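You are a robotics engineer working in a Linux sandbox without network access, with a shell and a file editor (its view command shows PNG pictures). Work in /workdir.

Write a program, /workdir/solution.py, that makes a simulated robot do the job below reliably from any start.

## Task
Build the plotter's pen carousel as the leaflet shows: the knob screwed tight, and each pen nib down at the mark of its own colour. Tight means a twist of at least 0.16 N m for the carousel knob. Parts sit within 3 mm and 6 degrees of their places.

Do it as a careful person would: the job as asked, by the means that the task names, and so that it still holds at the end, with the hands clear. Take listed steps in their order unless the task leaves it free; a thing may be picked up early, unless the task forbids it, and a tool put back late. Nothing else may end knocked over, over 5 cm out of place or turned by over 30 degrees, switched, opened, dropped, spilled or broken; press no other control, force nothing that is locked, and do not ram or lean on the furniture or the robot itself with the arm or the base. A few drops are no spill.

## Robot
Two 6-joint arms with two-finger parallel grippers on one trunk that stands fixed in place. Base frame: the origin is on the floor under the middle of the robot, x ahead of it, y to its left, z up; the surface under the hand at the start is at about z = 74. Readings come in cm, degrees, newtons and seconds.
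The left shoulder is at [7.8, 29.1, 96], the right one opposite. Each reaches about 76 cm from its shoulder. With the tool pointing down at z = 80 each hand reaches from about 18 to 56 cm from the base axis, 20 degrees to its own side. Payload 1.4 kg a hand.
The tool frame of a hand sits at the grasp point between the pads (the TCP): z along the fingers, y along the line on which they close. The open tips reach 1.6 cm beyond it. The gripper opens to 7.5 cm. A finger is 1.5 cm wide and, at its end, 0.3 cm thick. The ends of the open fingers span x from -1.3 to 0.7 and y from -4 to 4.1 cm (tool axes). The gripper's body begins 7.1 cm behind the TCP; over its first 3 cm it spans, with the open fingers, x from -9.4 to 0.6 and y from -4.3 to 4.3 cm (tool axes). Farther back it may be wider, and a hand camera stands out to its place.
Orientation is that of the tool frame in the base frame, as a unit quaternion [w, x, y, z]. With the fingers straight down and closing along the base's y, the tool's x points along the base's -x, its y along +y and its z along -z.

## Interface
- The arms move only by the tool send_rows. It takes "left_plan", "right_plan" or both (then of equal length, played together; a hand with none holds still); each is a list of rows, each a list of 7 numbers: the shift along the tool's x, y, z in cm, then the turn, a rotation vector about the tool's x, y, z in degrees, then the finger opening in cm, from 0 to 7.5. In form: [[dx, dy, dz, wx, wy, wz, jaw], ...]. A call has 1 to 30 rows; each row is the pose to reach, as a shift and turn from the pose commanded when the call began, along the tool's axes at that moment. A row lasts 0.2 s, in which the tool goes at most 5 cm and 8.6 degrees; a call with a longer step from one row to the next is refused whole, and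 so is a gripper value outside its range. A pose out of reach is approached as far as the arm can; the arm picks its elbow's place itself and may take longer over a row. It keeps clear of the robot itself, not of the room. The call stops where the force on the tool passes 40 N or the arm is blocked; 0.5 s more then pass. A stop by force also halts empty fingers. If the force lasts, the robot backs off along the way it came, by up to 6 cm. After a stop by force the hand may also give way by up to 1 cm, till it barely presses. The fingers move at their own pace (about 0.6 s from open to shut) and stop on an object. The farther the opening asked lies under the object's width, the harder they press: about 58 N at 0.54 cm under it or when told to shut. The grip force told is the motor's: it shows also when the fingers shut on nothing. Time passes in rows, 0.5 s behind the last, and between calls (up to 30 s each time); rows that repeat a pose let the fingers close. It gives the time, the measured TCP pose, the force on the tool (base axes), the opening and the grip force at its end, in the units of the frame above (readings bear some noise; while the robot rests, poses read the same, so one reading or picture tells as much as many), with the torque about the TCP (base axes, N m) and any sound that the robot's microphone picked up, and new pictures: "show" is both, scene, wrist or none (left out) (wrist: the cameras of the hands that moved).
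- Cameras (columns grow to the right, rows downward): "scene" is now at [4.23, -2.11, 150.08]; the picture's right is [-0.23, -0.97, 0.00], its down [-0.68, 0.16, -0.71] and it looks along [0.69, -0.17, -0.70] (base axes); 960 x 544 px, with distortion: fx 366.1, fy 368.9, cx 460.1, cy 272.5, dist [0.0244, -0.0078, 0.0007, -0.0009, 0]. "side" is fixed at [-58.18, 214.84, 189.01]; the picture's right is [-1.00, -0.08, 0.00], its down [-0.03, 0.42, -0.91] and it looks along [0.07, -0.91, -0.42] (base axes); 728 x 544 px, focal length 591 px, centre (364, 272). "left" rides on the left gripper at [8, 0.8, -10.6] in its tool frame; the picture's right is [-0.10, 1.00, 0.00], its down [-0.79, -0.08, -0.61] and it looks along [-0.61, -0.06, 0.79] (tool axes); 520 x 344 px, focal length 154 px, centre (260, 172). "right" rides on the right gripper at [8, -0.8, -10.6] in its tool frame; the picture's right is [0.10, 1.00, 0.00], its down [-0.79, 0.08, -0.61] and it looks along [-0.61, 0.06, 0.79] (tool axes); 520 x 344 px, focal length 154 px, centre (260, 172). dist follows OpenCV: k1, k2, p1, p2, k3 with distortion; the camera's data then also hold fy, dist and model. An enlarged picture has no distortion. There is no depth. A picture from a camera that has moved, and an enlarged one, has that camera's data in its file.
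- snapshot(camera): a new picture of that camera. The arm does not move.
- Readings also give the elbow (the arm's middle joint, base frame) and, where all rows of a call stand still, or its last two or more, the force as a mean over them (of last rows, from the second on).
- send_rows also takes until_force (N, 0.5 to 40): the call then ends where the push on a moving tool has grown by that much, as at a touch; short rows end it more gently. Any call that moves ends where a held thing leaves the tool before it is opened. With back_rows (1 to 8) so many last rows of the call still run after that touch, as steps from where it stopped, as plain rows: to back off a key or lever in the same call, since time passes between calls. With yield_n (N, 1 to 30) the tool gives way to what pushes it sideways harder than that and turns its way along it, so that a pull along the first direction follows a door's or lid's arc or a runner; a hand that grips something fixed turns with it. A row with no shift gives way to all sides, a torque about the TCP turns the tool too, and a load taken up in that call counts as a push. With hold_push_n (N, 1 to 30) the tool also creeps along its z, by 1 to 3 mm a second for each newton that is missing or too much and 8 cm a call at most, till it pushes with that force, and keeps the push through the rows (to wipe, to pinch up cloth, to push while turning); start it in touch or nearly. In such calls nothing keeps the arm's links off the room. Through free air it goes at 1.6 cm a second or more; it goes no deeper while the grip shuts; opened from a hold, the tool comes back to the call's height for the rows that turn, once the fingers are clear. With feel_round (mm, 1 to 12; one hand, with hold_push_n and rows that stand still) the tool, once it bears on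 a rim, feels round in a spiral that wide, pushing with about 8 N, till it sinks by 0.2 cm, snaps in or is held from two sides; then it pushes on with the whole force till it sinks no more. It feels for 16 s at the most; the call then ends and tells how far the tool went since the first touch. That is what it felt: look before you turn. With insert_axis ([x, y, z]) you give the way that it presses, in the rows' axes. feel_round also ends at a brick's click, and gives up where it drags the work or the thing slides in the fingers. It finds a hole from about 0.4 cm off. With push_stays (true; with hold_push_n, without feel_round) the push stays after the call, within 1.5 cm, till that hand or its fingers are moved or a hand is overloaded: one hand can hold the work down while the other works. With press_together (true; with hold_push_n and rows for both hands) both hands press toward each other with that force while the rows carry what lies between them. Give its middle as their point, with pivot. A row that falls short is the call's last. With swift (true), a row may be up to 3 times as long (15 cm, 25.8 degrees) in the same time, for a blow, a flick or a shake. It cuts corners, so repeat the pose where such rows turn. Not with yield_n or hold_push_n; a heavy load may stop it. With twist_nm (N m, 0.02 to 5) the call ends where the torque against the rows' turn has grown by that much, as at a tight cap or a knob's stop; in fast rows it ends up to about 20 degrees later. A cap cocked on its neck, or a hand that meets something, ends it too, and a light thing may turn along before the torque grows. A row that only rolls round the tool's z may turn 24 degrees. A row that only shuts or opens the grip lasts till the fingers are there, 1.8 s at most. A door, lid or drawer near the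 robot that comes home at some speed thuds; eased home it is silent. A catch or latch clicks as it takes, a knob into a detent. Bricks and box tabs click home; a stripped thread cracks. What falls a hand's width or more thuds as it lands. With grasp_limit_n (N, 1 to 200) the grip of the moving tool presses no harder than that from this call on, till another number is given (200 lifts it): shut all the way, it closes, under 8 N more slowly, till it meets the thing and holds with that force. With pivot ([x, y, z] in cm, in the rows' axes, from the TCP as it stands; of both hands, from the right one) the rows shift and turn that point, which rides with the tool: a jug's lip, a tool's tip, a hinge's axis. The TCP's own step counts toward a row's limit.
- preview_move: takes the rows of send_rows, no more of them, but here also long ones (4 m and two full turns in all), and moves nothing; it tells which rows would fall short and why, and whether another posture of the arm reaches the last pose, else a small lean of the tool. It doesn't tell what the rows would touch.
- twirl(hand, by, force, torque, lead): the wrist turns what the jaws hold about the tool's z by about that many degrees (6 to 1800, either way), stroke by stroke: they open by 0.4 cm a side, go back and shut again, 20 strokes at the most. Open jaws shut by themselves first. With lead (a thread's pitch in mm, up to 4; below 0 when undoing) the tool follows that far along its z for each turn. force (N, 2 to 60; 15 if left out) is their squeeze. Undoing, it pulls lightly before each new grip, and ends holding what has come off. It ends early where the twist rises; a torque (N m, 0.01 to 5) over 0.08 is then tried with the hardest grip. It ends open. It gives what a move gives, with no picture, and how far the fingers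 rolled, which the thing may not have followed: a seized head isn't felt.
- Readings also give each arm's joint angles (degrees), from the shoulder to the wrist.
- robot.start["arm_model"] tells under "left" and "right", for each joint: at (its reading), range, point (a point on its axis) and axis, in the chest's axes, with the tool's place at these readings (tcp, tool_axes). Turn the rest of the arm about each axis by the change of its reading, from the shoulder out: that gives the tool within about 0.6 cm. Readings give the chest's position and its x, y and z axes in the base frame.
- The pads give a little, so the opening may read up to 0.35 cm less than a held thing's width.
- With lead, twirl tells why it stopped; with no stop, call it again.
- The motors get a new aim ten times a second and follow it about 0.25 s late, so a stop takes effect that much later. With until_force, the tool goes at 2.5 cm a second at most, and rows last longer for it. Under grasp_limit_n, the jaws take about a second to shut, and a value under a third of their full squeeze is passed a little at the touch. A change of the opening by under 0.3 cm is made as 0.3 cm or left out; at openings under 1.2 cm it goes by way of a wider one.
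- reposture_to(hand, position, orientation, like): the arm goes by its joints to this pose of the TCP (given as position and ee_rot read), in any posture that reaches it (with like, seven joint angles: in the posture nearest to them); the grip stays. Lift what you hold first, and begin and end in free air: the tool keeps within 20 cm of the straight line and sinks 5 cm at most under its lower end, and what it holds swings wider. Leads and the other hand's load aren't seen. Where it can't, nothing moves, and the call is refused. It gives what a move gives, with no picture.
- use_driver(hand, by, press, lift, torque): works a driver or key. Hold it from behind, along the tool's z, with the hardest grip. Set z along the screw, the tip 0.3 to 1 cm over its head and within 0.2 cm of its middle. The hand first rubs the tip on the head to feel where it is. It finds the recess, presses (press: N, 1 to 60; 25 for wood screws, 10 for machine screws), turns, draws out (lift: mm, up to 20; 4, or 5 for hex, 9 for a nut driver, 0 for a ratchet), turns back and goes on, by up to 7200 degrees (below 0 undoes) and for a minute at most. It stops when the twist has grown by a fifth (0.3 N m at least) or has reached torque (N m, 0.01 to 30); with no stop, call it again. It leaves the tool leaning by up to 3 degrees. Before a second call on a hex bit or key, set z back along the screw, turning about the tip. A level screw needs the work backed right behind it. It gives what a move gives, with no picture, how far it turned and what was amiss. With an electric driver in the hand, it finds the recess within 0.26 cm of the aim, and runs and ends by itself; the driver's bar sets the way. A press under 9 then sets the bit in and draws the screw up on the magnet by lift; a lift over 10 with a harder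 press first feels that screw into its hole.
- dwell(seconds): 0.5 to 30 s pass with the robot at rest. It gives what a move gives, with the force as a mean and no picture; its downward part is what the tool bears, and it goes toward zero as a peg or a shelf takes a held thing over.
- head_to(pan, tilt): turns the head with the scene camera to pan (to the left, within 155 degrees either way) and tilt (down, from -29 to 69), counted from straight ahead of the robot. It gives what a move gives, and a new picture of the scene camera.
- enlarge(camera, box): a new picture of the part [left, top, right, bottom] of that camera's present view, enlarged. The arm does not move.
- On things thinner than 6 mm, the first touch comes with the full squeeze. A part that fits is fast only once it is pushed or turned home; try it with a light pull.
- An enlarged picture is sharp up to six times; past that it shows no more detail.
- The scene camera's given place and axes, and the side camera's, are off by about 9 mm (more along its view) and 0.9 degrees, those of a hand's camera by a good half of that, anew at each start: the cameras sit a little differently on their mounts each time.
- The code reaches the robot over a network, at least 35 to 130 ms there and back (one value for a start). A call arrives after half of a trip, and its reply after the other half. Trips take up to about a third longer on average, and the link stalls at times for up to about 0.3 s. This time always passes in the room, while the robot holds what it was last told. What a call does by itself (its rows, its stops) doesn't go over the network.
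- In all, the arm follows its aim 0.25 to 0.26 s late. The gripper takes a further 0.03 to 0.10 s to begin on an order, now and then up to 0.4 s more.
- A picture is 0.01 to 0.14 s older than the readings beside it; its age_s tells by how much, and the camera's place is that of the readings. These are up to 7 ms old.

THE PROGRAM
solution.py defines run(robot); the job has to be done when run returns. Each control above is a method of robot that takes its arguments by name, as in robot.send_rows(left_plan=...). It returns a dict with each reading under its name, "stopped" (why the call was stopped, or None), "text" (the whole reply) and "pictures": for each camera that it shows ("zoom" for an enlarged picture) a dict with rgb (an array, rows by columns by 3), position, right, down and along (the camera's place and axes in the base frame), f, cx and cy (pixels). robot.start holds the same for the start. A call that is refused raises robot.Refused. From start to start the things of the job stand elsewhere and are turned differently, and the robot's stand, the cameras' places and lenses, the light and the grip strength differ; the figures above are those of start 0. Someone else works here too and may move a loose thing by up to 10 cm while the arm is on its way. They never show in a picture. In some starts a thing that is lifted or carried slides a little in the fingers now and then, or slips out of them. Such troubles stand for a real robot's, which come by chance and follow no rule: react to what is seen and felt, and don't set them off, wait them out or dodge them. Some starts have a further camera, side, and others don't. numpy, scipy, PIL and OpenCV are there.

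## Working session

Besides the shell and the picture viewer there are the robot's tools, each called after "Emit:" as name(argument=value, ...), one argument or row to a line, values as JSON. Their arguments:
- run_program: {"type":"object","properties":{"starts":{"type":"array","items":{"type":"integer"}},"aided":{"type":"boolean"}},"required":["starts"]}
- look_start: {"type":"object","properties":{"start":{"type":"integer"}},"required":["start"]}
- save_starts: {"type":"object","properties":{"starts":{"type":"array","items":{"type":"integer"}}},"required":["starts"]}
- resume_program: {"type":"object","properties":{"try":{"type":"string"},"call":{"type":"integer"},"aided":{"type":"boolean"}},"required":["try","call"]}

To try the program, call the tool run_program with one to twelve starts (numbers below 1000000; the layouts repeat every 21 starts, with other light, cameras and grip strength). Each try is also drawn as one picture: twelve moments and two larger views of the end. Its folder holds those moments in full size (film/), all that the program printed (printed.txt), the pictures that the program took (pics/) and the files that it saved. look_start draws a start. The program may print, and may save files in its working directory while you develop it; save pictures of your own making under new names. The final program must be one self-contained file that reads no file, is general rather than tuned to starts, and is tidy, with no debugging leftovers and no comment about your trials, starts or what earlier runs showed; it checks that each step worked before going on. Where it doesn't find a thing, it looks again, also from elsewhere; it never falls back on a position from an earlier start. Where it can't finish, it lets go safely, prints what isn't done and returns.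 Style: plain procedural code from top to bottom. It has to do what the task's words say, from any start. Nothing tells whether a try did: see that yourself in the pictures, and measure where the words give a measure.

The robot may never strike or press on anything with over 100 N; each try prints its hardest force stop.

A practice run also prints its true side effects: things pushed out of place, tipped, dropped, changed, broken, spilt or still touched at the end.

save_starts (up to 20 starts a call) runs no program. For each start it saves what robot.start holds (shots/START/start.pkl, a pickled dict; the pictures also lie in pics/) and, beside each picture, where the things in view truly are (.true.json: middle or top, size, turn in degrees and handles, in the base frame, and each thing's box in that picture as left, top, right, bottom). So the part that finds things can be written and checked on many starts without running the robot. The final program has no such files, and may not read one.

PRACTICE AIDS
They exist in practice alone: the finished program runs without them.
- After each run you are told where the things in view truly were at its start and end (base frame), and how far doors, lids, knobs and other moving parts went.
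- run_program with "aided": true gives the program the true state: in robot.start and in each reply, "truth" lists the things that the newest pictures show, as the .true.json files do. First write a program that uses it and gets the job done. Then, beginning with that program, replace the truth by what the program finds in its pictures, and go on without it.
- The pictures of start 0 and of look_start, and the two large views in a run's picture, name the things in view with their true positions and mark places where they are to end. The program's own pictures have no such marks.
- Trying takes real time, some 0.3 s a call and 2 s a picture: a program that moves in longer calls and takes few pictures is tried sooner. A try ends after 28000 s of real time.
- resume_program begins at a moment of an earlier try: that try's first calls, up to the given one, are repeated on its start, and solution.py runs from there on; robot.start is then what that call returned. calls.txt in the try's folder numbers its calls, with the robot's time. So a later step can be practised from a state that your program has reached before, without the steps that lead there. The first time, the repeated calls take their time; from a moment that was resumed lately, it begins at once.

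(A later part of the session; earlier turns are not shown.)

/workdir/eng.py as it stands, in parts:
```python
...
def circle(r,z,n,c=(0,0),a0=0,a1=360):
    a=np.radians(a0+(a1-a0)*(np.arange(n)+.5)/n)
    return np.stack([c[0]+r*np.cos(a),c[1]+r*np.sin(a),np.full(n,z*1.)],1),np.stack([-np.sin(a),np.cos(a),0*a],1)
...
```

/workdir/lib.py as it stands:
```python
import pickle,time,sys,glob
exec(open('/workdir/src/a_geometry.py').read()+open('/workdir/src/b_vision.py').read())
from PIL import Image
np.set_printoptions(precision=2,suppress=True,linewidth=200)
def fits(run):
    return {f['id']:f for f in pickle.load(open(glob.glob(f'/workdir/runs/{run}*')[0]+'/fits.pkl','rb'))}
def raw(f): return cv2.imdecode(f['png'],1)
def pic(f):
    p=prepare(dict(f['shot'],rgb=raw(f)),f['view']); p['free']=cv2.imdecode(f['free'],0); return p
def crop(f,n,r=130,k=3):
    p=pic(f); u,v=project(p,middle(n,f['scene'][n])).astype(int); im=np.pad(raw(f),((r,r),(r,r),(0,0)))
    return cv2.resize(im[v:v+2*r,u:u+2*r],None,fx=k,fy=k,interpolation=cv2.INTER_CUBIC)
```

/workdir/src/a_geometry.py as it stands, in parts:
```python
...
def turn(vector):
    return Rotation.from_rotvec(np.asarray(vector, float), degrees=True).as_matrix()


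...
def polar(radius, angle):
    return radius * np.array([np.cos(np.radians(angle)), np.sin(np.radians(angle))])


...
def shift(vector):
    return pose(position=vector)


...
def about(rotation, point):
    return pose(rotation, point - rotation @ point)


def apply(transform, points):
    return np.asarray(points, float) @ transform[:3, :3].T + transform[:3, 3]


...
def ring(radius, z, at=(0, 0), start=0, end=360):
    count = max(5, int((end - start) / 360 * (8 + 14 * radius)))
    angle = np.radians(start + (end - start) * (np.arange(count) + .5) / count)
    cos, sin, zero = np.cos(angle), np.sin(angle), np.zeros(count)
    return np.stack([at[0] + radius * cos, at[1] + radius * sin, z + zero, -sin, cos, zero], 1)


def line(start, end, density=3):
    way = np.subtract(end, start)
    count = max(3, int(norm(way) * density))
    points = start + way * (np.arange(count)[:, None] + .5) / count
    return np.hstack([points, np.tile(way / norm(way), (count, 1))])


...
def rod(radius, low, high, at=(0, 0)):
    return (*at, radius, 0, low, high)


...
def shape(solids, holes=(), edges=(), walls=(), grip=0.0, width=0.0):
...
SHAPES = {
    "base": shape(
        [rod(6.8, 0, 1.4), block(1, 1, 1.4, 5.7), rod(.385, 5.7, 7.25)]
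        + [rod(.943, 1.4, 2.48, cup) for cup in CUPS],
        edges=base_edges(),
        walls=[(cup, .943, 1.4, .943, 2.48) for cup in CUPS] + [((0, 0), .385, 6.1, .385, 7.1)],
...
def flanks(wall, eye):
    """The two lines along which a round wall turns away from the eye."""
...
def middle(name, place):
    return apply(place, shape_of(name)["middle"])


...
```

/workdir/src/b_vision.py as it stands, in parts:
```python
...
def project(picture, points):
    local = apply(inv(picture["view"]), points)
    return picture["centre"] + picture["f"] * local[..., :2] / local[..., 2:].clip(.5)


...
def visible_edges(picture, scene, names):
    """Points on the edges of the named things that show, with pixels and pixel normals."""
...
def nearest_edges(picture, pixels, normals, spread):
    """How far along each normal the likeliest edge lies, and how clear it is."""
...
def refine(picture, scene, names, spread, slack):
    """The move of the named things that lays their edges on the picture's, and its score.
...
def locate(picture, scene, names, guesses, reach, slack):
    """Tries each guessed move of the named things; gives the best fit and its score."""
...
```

View /workdir/pics/a.png

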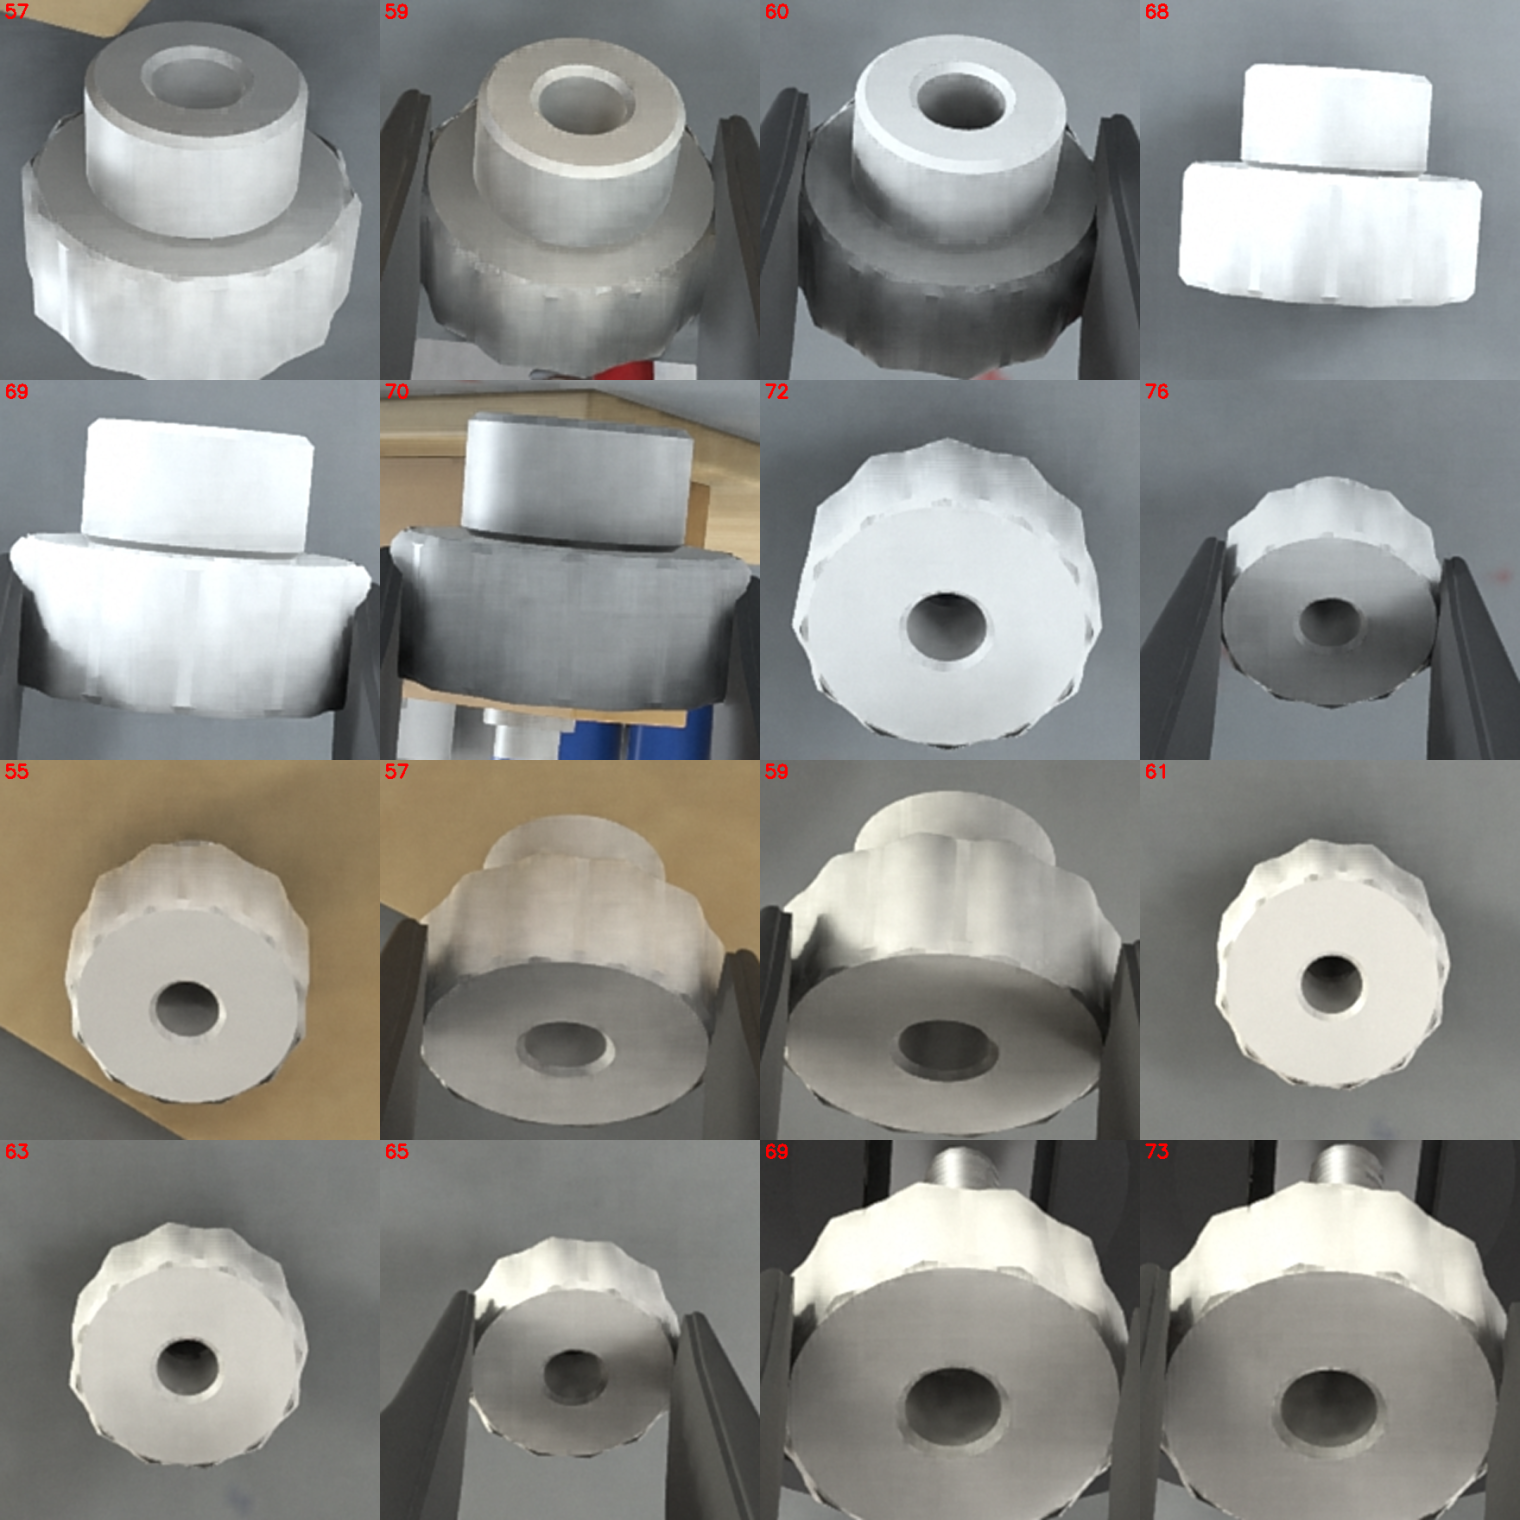

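```bash
cd /workdir && cat > /tmp/k.py <<'E'
exec(open('/workdir/lib.py').read())
out=[]
for run,i in (('009_start4',61),('009_start3',72),('009_start3',68),('009_start3',57)):
    f=fits(run)[i]; im=crop(f,'knob',105,4).astype(float)
    im=(255*((im-60).clip(0)/195)**1.6).clip(0,255).astype(np.uint8)
    out.append(im)
Image.fromarray(np.vstack([np.hstack(out[i:i+2]) for i in range(0,4,2)])).save('/workdir/pics/a.png')
E
python3 /tmp/k.py
```

```text
(no output)
```

View /workdir/pics/a.png

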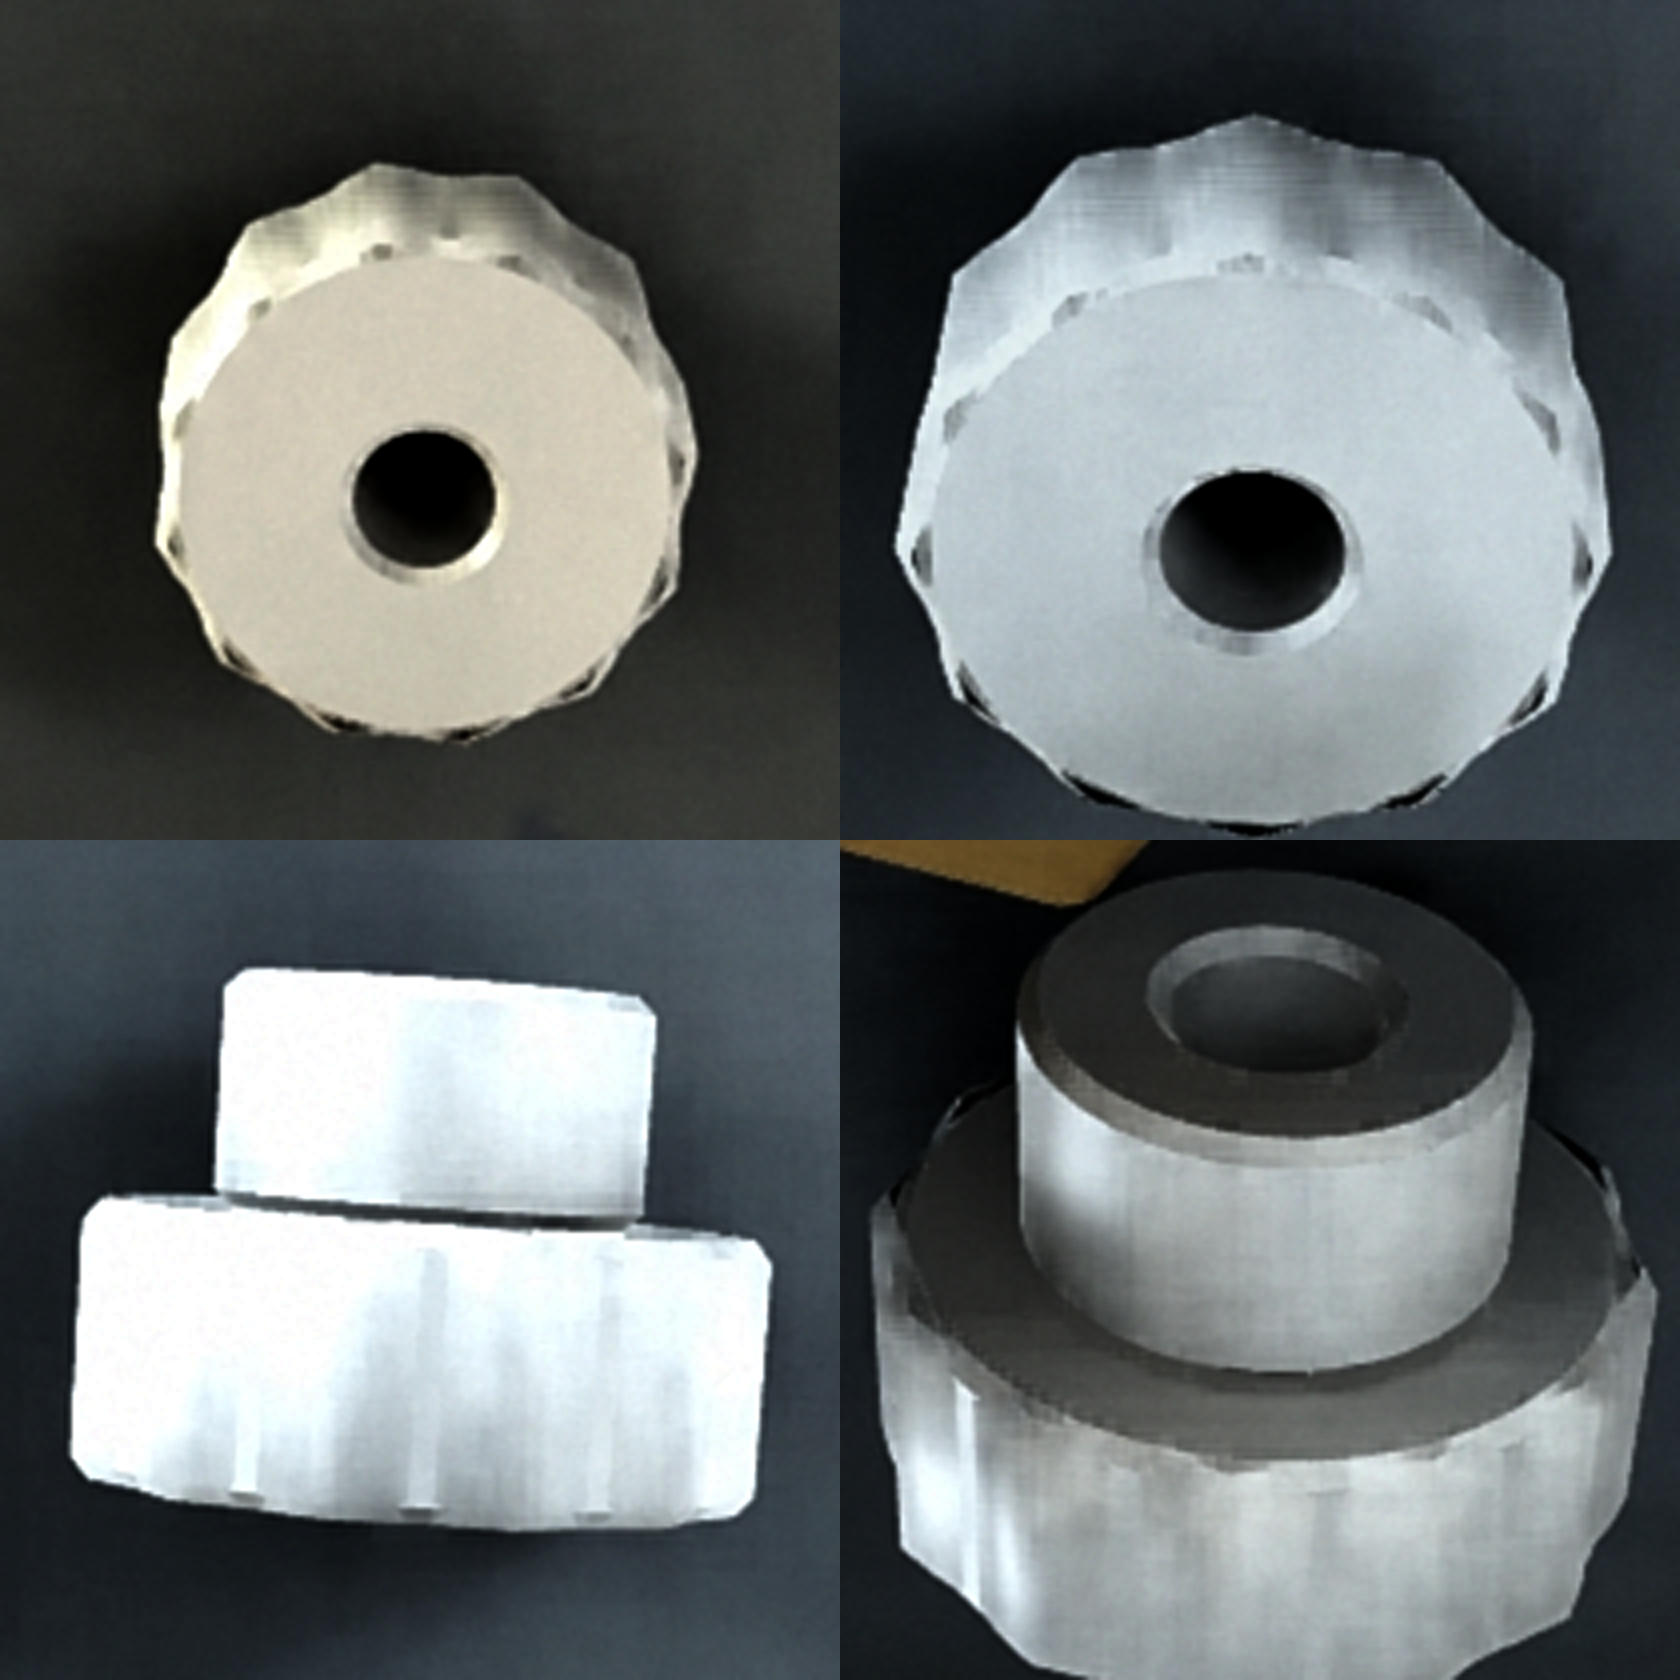

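```bash
cd /workdir && python3 - <<'E'
import json,glob
for t in json.load(open(glob.glob('shots/4/pics/*scene.true.json')[0])):
    if isinstance(t,dict) and ('knob' in t['name'] or 'tube' in t['name'] or 'red' in t['name']): print(t)
E
cat > ba.py <<'E'
exec(open('/workdir/lib.py').read())
def local_edges(form,place,eye):
    le=apply(inv(place),eye)
    l=np.vstack([form["edges"]]+[f for w in form["walls"] for f in flanks(w,le)])
    return apply(place,l[:,:3])
def bundle(key,fn,g,sd,items,rounds=5,spread=(2,2,1.5,1,1,1,1,1)):
    """items: list of [picture, scene, name]"""
    g=np.array(g,float); g0=g.copy(); sd=np.array(sd,float); N=len(g)
    for r in range(rounds):
        SHAPES[key]=fn(g); H=np.diag(sd**-2.); b=(g0-g)/sd**2; sc=[]
        pert=[fn(g+1e-5*np.eye(N)[k]) for k in range(N)]
        for it in items:
            p,s,n=it
            ch,score=refine(p,s,[n],spread[r],(10,1)); s[n]=ch@s[n]; sc.append(score)
            pts,px,nr=visible_edges(p,s,[n]); eye=p['view'][:3,3]
            if len(pts)<20: continue
            al=local_edges(SHAPES[key],s[n],eye); idx=norm(al[None]-pts[:,None],axis=2).argmin(1)
            off,w=nearest_edges(p,px,nr,spread[r]); w=w/(1+(off/(.8*spread[r]))**2)**2
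            J=[]
            for f in pert:
                a=local_edges(f,s[n],eye)
                J.append(((project(p,a[idx])-px)*nr).sum(1)/1e-5 if len(a)==len(al) else np.zeros(len(pts)))
            c=middle(n,s[n])
            for k in range(3): J.append(((project(p,apply(about(turn(np.eye(3)[k]*1e-3),c),pts))-px)*nr).sum(1)/1e-3)
            for k in range(3): J.append(((project(p,pts+np.eye(3)[k]*1e-4)-px)*nr).sum(1)/1e-4)
            J=np.array(J).T; A=J.T@(J*w[:,None]); v=J.T@(w*off); A[N:,N:]+=np.diag([.01]*3+[1]*3)
            K=A[:N,N:]@inv(A[N:,N:]); H+=A[:N,:N]-K@A[N:,:N]; b+=v[:N]-K@v[N:]
        g=g+np.linalg.solve(H,b); print(r,np.round(np.mean(sc),3),g.round(3).tolist(),flush=True)
    SHAPES[key]=fn(g); return g,sc
def overlay(p,s,n,r=115,k=2,size=380,text=''):
    im=cv2.resize(p['rgb'].clip(0,255).astype(np.uint8),None,fx=k,fy=k,interpolation=cv2.INTER_CUBIC)
    pts,px,nr=visible_edges(p,s,[n]); off,w=nearest_edges(p,px,nr,1)
    for q,o,ww in zip(px,off,w): cv2.circle(im,(int((q[0]*k-.5)*16),int((q[1]*k-.5)*16)),26,(0,200,0) if abs(o)<1 and ww>.3 else (255,0,0),-1,cv2.LINE_AA,4)
    u,v=(project(p,middle(n,s[n]))*k).astype(int); r*=k; im=np.pad(im,((r,r),(r,r),(0,0)))[v:v+2*r,u:u+2*r]
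    im=cv2.resize(im,(size,size),interpolation=cv2.INTER_AREA); cv2.putText(im,text,(5,20),0,.6,(255,255,0),2); return im
def sheet(out,cols=4):
    out=out+[out[0]*0]*(-len(out)%cols)
    Image.fromarray(np.vstack([np.hstack(out[i:i+cols]) for i in range(0,len(out),cols)])).save('/workdir/pics/a.png')
E
cat > /tmp/k.py <<'E'
exec(open('/workdir/ba.py').read())
def scallops(rp,rv,z):
    c=[(*polar(rv if i%2 else rp,15*i),z) for i in range(24)]
    return np.vstack([line(c[i-1],c[i],8) for i in range(24)])
def knob(g):
    rp,rv,z0,z1,rt,rh,rc,dh,rn,cn,zb,rb=g
    return shape([rod(1.0,.05,1.25),rod(.9,0,.1),rod(1.5,1.28,2.32),rod(1.42,1.2,2.4)],[rod(.41,0,2.4),rod(.47,2.3,2.5),rod(.47,-.1,.1)],
      [scallops(rp,rv,z0),scallops(rp,rv,z1),ring(rt,2.4),ring(rb,zb),ring(rc,2.4),ring(rh,2.4-dh),ring(rc,0),ring(rh,dh),ring(rn,cn),ring(rn-cn,0),ring(rn,zb-.08)],
      [((0,0),rn,.1,rn,1.1),((0,0),1.57,1.35,1.57,2.25)],grip=1.9,width=3.1)
g=[1.6,1.49,1.3,2.3,1.43,.41,.49,.08,1.0,.08,1.2,1.43]
SHAPES['knob']=knob(g)
items=[];ids=[]
for run,sel in (('009_start3',(55,57,59,60,67,68,69,70,71,72,73,76,77,78,79,82,85,91,97,106)),('009_start4',(55,56,57,59,61,62,63,64,65,67,69,73,77))):
    F=fits(run)
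    for i in sel:
        f=F[i]; p=pic(f); s=dict(f['scene']); c=middle('knob',s['knob']); eye=p['view'][:3,3]; way=(c-eye)/norm(c-eye)
        best=None
        for d in (-.8,-.4,0,.4,.8):
            gs=[shift(way*d)@about(turn(s['knob'][:3,2]*a),c) for a in (0,7.5,15,22.5)]
            ch,sc=locate(p,s,['knob'],gs,.5,(10,1))
            if best is None or sc>best[1]: best=ch,sc
        s['knob']=best[0]@s['knob']; items.append([p,s,'knob']); ids.append(f'{run[-1]}:{i}'); print(ids[-1],round(best[1],2),end='; ',flush=True)
g,sc=bundle('knob',knob,g,[.001]+[.1]*11,items,7)
pickle.dump((g,[i[1] for i in items],ids),open('/tmp/kn.pkl','wb'))
sheet([overlay(*it,text=f'{i} {s:.2f}') for it,i,s in zip(items,ids,sc)][::2])
E
python3 /tmp/k.py
```

```text
3:55 0.44; 3:57 0.41; 3:59 0.51; 3:60 0.53; 3:67 0.4; 3:68 0.35; 3:69 0.33; 3:70 0.35; 3:71 0.61; 3:72 0.55; 3:73 0.43; 3:76 0.43; 3:77 0.6; 3:78 0.51; 3:79 0.41; 3:82 0.46; 3:85 0.46; 3:91 0.46; 3:97 0.47; 3:106 0.53; 4:55 0.54; 4:56 0.48; 4:57 0.39; 4:59 0.37; 4:61 0.63; 4:62 0.61; 4:63 0.63; 4:64 0.49; 4:65 0.47; 4:67 0.5; 4:69 0.48; 4:73 0.48; 4:77 0.47; 0 0.478 [1.599, 1.493, 1.278, 2.3, 1.426, 0.41, 0.487, 0.084, 0.997, 0.079, 1.192, 1.447]
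1 0.491 [1.599, 1.495, 1.26, 2.3, 1.423, 0.41, 0.487, 0.085, 0.995, 0.08, 1.185, 1.467]
2 0.505 [1.599, 1.497, 1.251, 2.3, 1.422, 0.41, 0.487, 0.085, 0.993, 0.082, 1.183, 1.48]
3 0.514 [1.6, 1.498, 1.246, 2.301, 1.422, 0.41, 0.488, 0.085, 0.993, 0.083, 1.183, 1.485]
4 0.516 [1.6, 1.499, 1.242, 2.302, 1.422, 0.411, 0.488, 0.085, 0.993, 0.083, 1.183, 1.489]
5 0.517 [1.6, 1.499, 1.24, 2.303, 1.423, 0.411, 0.489, 0.085, 0.993, 0.083, 1.183, 1.491]
6 0.518 [1.6, 1.5, 1.239, 2.304, 1.423, 0.411, 0.489, 0.085, 0.993, 0.083, 1.183, 1.493]
```

View /workdir/pics/a.png

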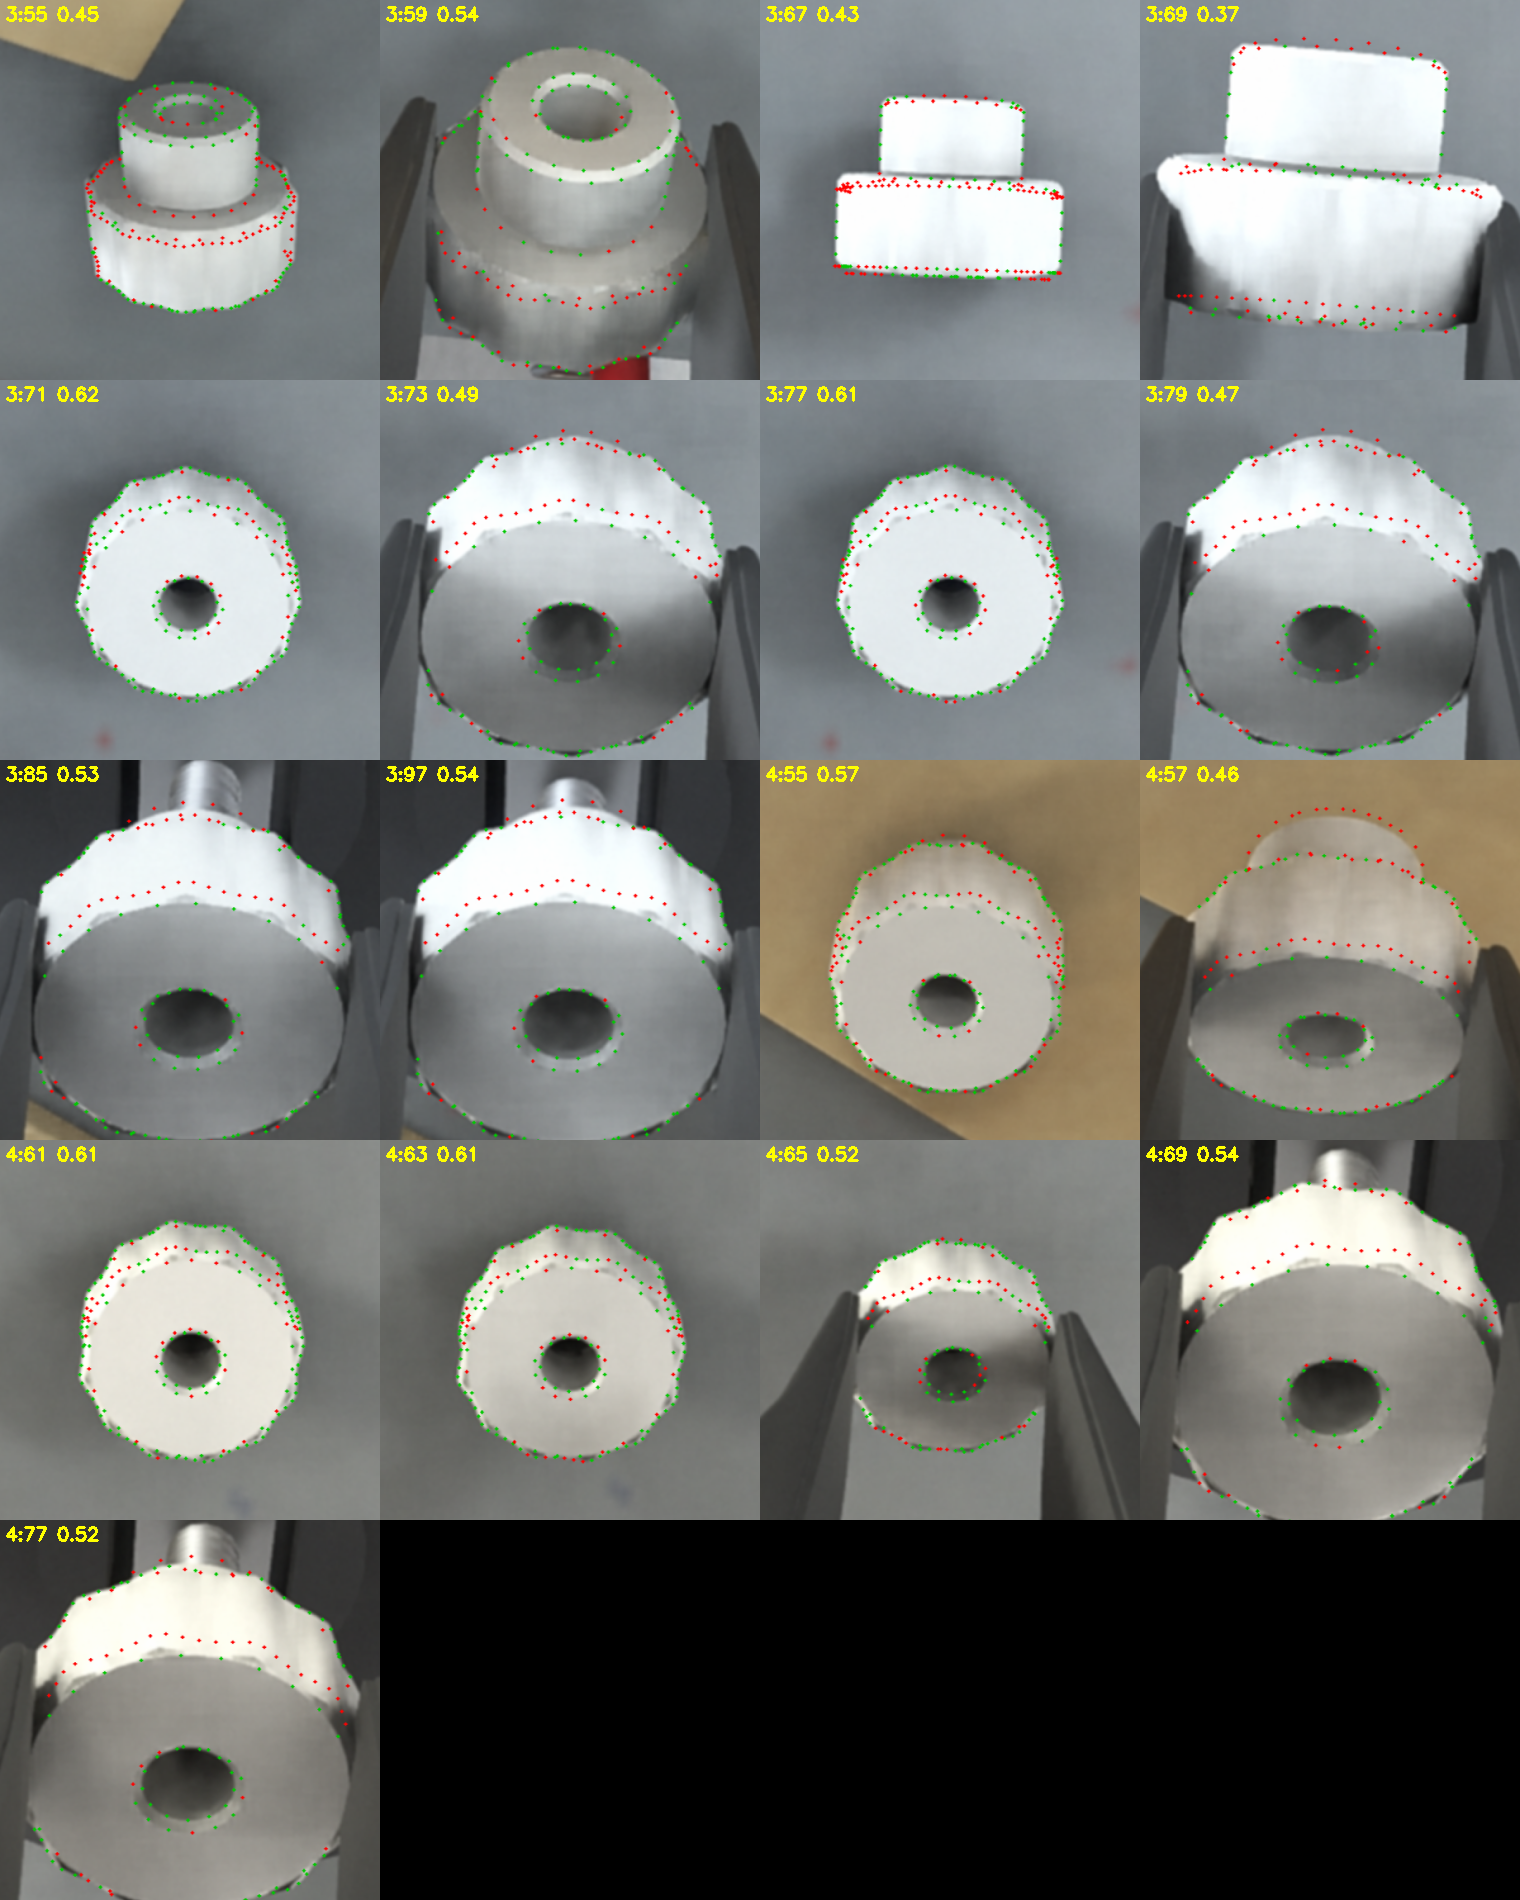

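```bash
cd /workdir && cat > /tmp/k.py <<'E'
exec(open('/workdir/ba.py').read())
def scallops(rp,rv,z):
    c=[(*polar(rv if i%2 else rp,15*i),z) for i in range(24)]
    return np.vstack([line(c[i-1],c[i],8) for i in range(24)])
def knob(g):
    rp,rv,z0,z1,rt,rh,rc,dh,rn,cn,zb,rb,b=g
    return shape([rod(1.0,.05,1.15),rod(.9,0,.1),rod(1.5,1.18,2.32),rod(1.42,1.1,2.4)],[rod(.41,0,2.4),rod(.47,2.3,2.5),rod(.47,-.1,.1)],
      [scallops(rp,rv,z0),scallops(rp,rv,z1),ring(rt,2.4),ring(rb,zb),ring(rc,2.4),ring(rh,2.4-dh),ring(rc,b),ring(rh,b+dh),ring(rn,b+cn),ring(rn-cn,b),ring(rn,zb-.08)],
      [((0,0),rn,.15,rn,1.),((0,0),1.57,1.25,1.57,2.25)],grip=1.9,width=3.1)
g=[1.6,1.5,1.19,2.31,1.42,.41,.49,.085,.993,.083,1.1,1.42,0]
SHAPES['knob']=knob(g)
items=[];ids=[]
_,old,oid=pickle.load(open('/tmp/kn.pkl','rb'))
FF={'3':fits('009_start3'),'4':fits('009_start4')}
for s,i in zip(old,oid):
    f=FF[i[0]][int(i[2:])]; p=pic(f); s=dict(s); c=middle('knob',s['knob']); eye=p['view'][:3,3]; way=(c-eye)/norm(c-eye)
    best=None
    for t in (-5,0,5):
        gs=[about(turn(p['view'][:3,0]*t)@turn(s['knob'][:3,2]*a),c) for a in (0,10,20)]
        ch,sc=locate(p,s,['knob'],gs,.3,(10,1))
        if best is None or sc>best[1]: best=ch,sc
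    s['knob']=best[0]@s['knob']; items.append([p,s,'knob']); ids.append(i); print(ids[-1],round(best[1],2),end='; ',flush=True)
g,sc=bundle('knob',knob,g,[.001]+[.1]*12,items,8,(3,3,2,2,1.5,1,1,1))
pickle.dump((g,[i[1] for i in items],ids),open('/tmp/kn2.pkl','wb'))
sheet([overlay(*it,text=f'{i} {s:.2f}') for it,i,s in zip(items,ids,sc)][0:24:2])
E
python3 /tmp/k.py
```

```text
3:55 0.53; 3:57 0.52; 3:59 0.55; 3:60 0.59; 3:67 0.46; 3:68 0.41; 3:69 0.4; 3:70 0.4; 3:71 0.62; 3:72 0.55; 3:73 0.48; 3:76 0.5; 3:77 0.62; 3:78 0.56; 3:79 0.48; 3:82 0.52; 3:85 0.5; 3:91 0.51; 3:97 0.51; 3:106 0.55; 4:55 0.56; 4:56 0.5; 4:57 0.49; 4:59 0.47; 4:61 0.63; 4:62 0.59; 4:63 0.62; 4:64 0.53; 4:65 0.51; 4:67 0.55; 4:69 0.53; 4:73 0.52; 4:77 0.5; 0 0.522 [1.6, 1.5, 1.205, 2.308, 1.428, 0.412, 0.487, 0.086, 0.985, 0.077, 1.113, 1.438, 0.042]
1 0.529 [1.599, 1.5, 1.212, 2.305, 1.43, 0.412, 0.486, 0.088, 0.982, 0.076, 1.117, 1.45, 0.064]
2 0.527 [1.6, 1.5, 1.219, 2.307, 1.429, 0.412, 0.486, 0.088, 0.982, 0.079, 1.122, 1.456, 0.078]
3 0.529 [1.6, 1.499, 1.224, 2.307, 1.428, 0.412, 0.487, 0.087, 0.983, 0.081, 1.125, 1.462, 0.088]
4 0.53 [1.6, 1.499, 1.228, 2.308, 1.427, 0.412, 0.487, 0.087, 0.983, 0.09, 1.128, 1.466, 0.087]
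5 0.532 [1.6, 1.5, 1.231, 2.309, 1.426, 0.412, 0.488, 0.086, 0.983, 0.092, 1.13, 1.467, 0.09]
6 0.531 [1.6, 1.5, 1.232, 2.31, 1.426, 0.412, 0.489, 0.085, 0.984, 0.092, 1.131, 1.468, 0.091]
7 0.532 [1.6, 1.5, 1.232, 2.311, 1.426, 0.412, 0.489, 0.085, 0.984, 0.093, 1.132, 1.469, 0.092]
```

View /workdir/pics/a.png

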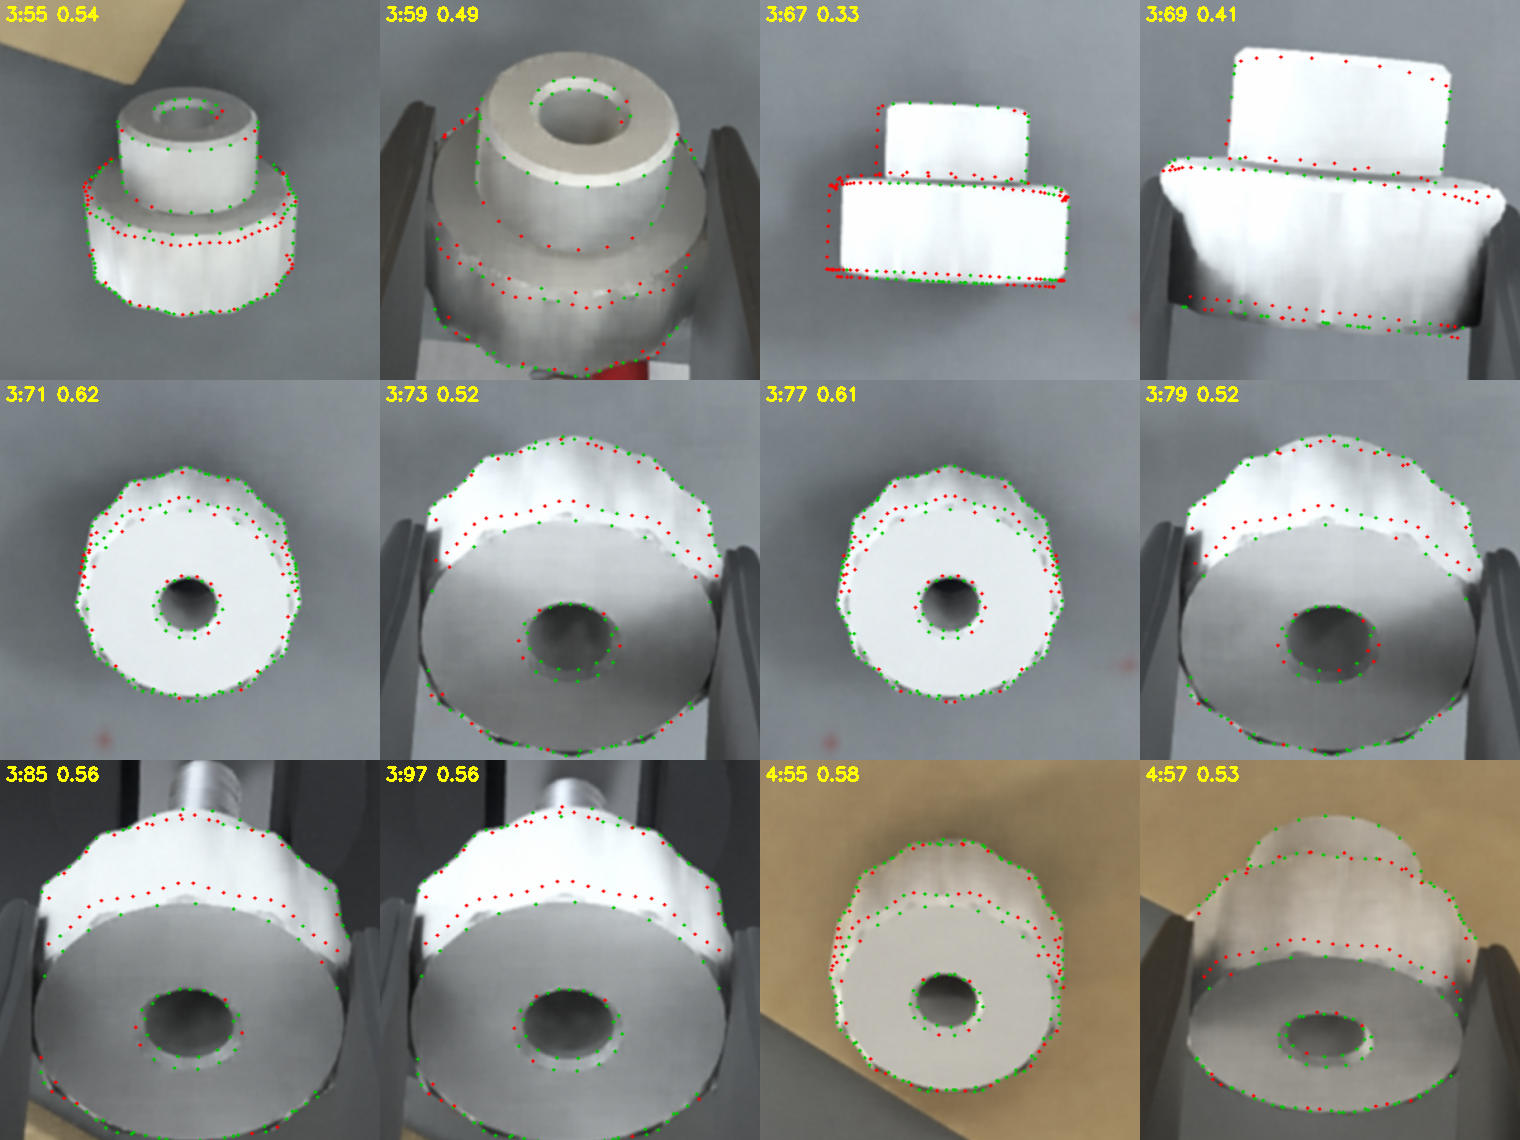

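```bash
cd /workdir && ls shots/4 shots/4/pics; python3 - <<'E'
import json,glob
for s in (4,1,11):
  d=json.load(open(glob.glob(f'shots/{s}/pics/*scene*true.json')[0]))
  if isinstance(d,dict): d=[v for v in d.values() if isinstance(v,list) and v and isinstance(v[0],dict)][0]
  for t in d:
    if ('knob' in t['name'] or 'tube' in t['name'] or 'red' in t['name'] or 'guide' in t['name']) and 'board' not in t['name']: print(s,t)
E
```

```text
shots/4:
pics
start.pkl

shots/4/pics:
000_left.json
000_left.png
000_left.true.json
000_right.json
000_right.png
000_right.true.json
000_scene.json
000_scene.png
000_scene.true.json
000_side.json
000_side.png
000_side.true.json
4 {'name': 'spacer tube', 'centre': [56.1, -35.4, 76.2], 'size': [3.6, 3.4, 2.8], 'yaw': -35.0, 'tilt': 0, 'foot_top_z': [74.8, 77.6], 'box': [536, 241, 553, 257]}
4 {'name': 'guide disc', 'centre': [56.6, 6.9, 75.7], 'size': [10.9, 10.9, 1.8], 'yaw': -104.0, 'tilt': 0, 'foot_top_z': [74.8, 76.6], 'box': [357, 258, 403, 296]}
4 {'name': 'red carousel pen', 'centre': [46.9, -40.3, 79.2], 'size': [1.7, 1.7, 6.6], 'yaw': -89.0, 'tilt': 0, 'foot_top_z': [75.9, 82.5], 'box': [576, 257, 586, 270]}
4 {'name': 'carousel knob', 'centre': [56.7, -48.7, 76.0], 'size': [3.1, 3.1, 2.4], 'yaw': 115.0, 'tilt': 0, 'foot_top_z': [74.8, 77.2], 'box': [585, 232, 599, 246]}
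1 {'name': 'spacer tube', 'centre': [63.8, -33.6, 76.2], 'size': [3.6, 3.4, 2.8], 'yaw': 115.0, 'tilt': 0, 'foot_top_z': [74.8, 77.6], 'box': [585, 213, 603, 232]}
1 {'name': 'guide disc', 'centre': [59.3, 25.0, 75.7], 'size': [10.9, 10.9, 1.8], 'yaw': 107.0, 'tilt': 0, 'foot_top_z': [74.8, 76.6], 'box': [323, 225, 367, 265]}
1 {'name': 'red carousel pen', 'centre': [48.3, -34.8, 79.2], 'size': [1.7, 1.7, 6.6], 'yaw': -85.0, 'tilt': 0, 'foot_top_z': [75.9, 82.5], 'box': [615, 259, 627, 274]}
1 {'name': 'carousel knob', 'centre': [55.3, -49.9, 75.2], 'size': [3.1, 3.1, 2.4], 'yaw': 55.0, 'tilt': 0, 'foot_top_z': [74.0, 76.4], 'box': [666, 244, 683, 260]}
11 {'name': 'spacer tube', 'centre': [54.4, -53.2, 75.9], 'size': [3.6, 3.4, 2.8], 'yaw': -22.0, 'tilt': 19, 'foot_top_z': [73.9, 78.0], 'box': [572, 203, 590, 219]}
11 {'name': 'guide disc', 'centre': [63.1, 22.7, 75.7], 'size': [10.9, 10.9, 1.8], 'yaw': -67.0, 'tilt': 0, 'foot_top_z': [74.8, 76.6], 'box': [277, 234, 316, 271]}
11 {'name': 'red carousel pen', 'centre': [46.5, -39.5, 79.2], 'size': [1.7, 1.7, 6.6], 'yaw': -93.0, 'tilt': 0, 'foot_top_z': [75.9, 82.5], 'box': [546, 227, 555, 241]}
11 {'name': 'carousel knob', 'centre': [64.9, -44.9, 75.5], 'size': [3.1, 3.1, 2.4], 'yaw': -94.0, 'tilt': 90, 'foot_top_z': [73.6, 77.4], 'box': [530, 184, 543, 197]}
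```

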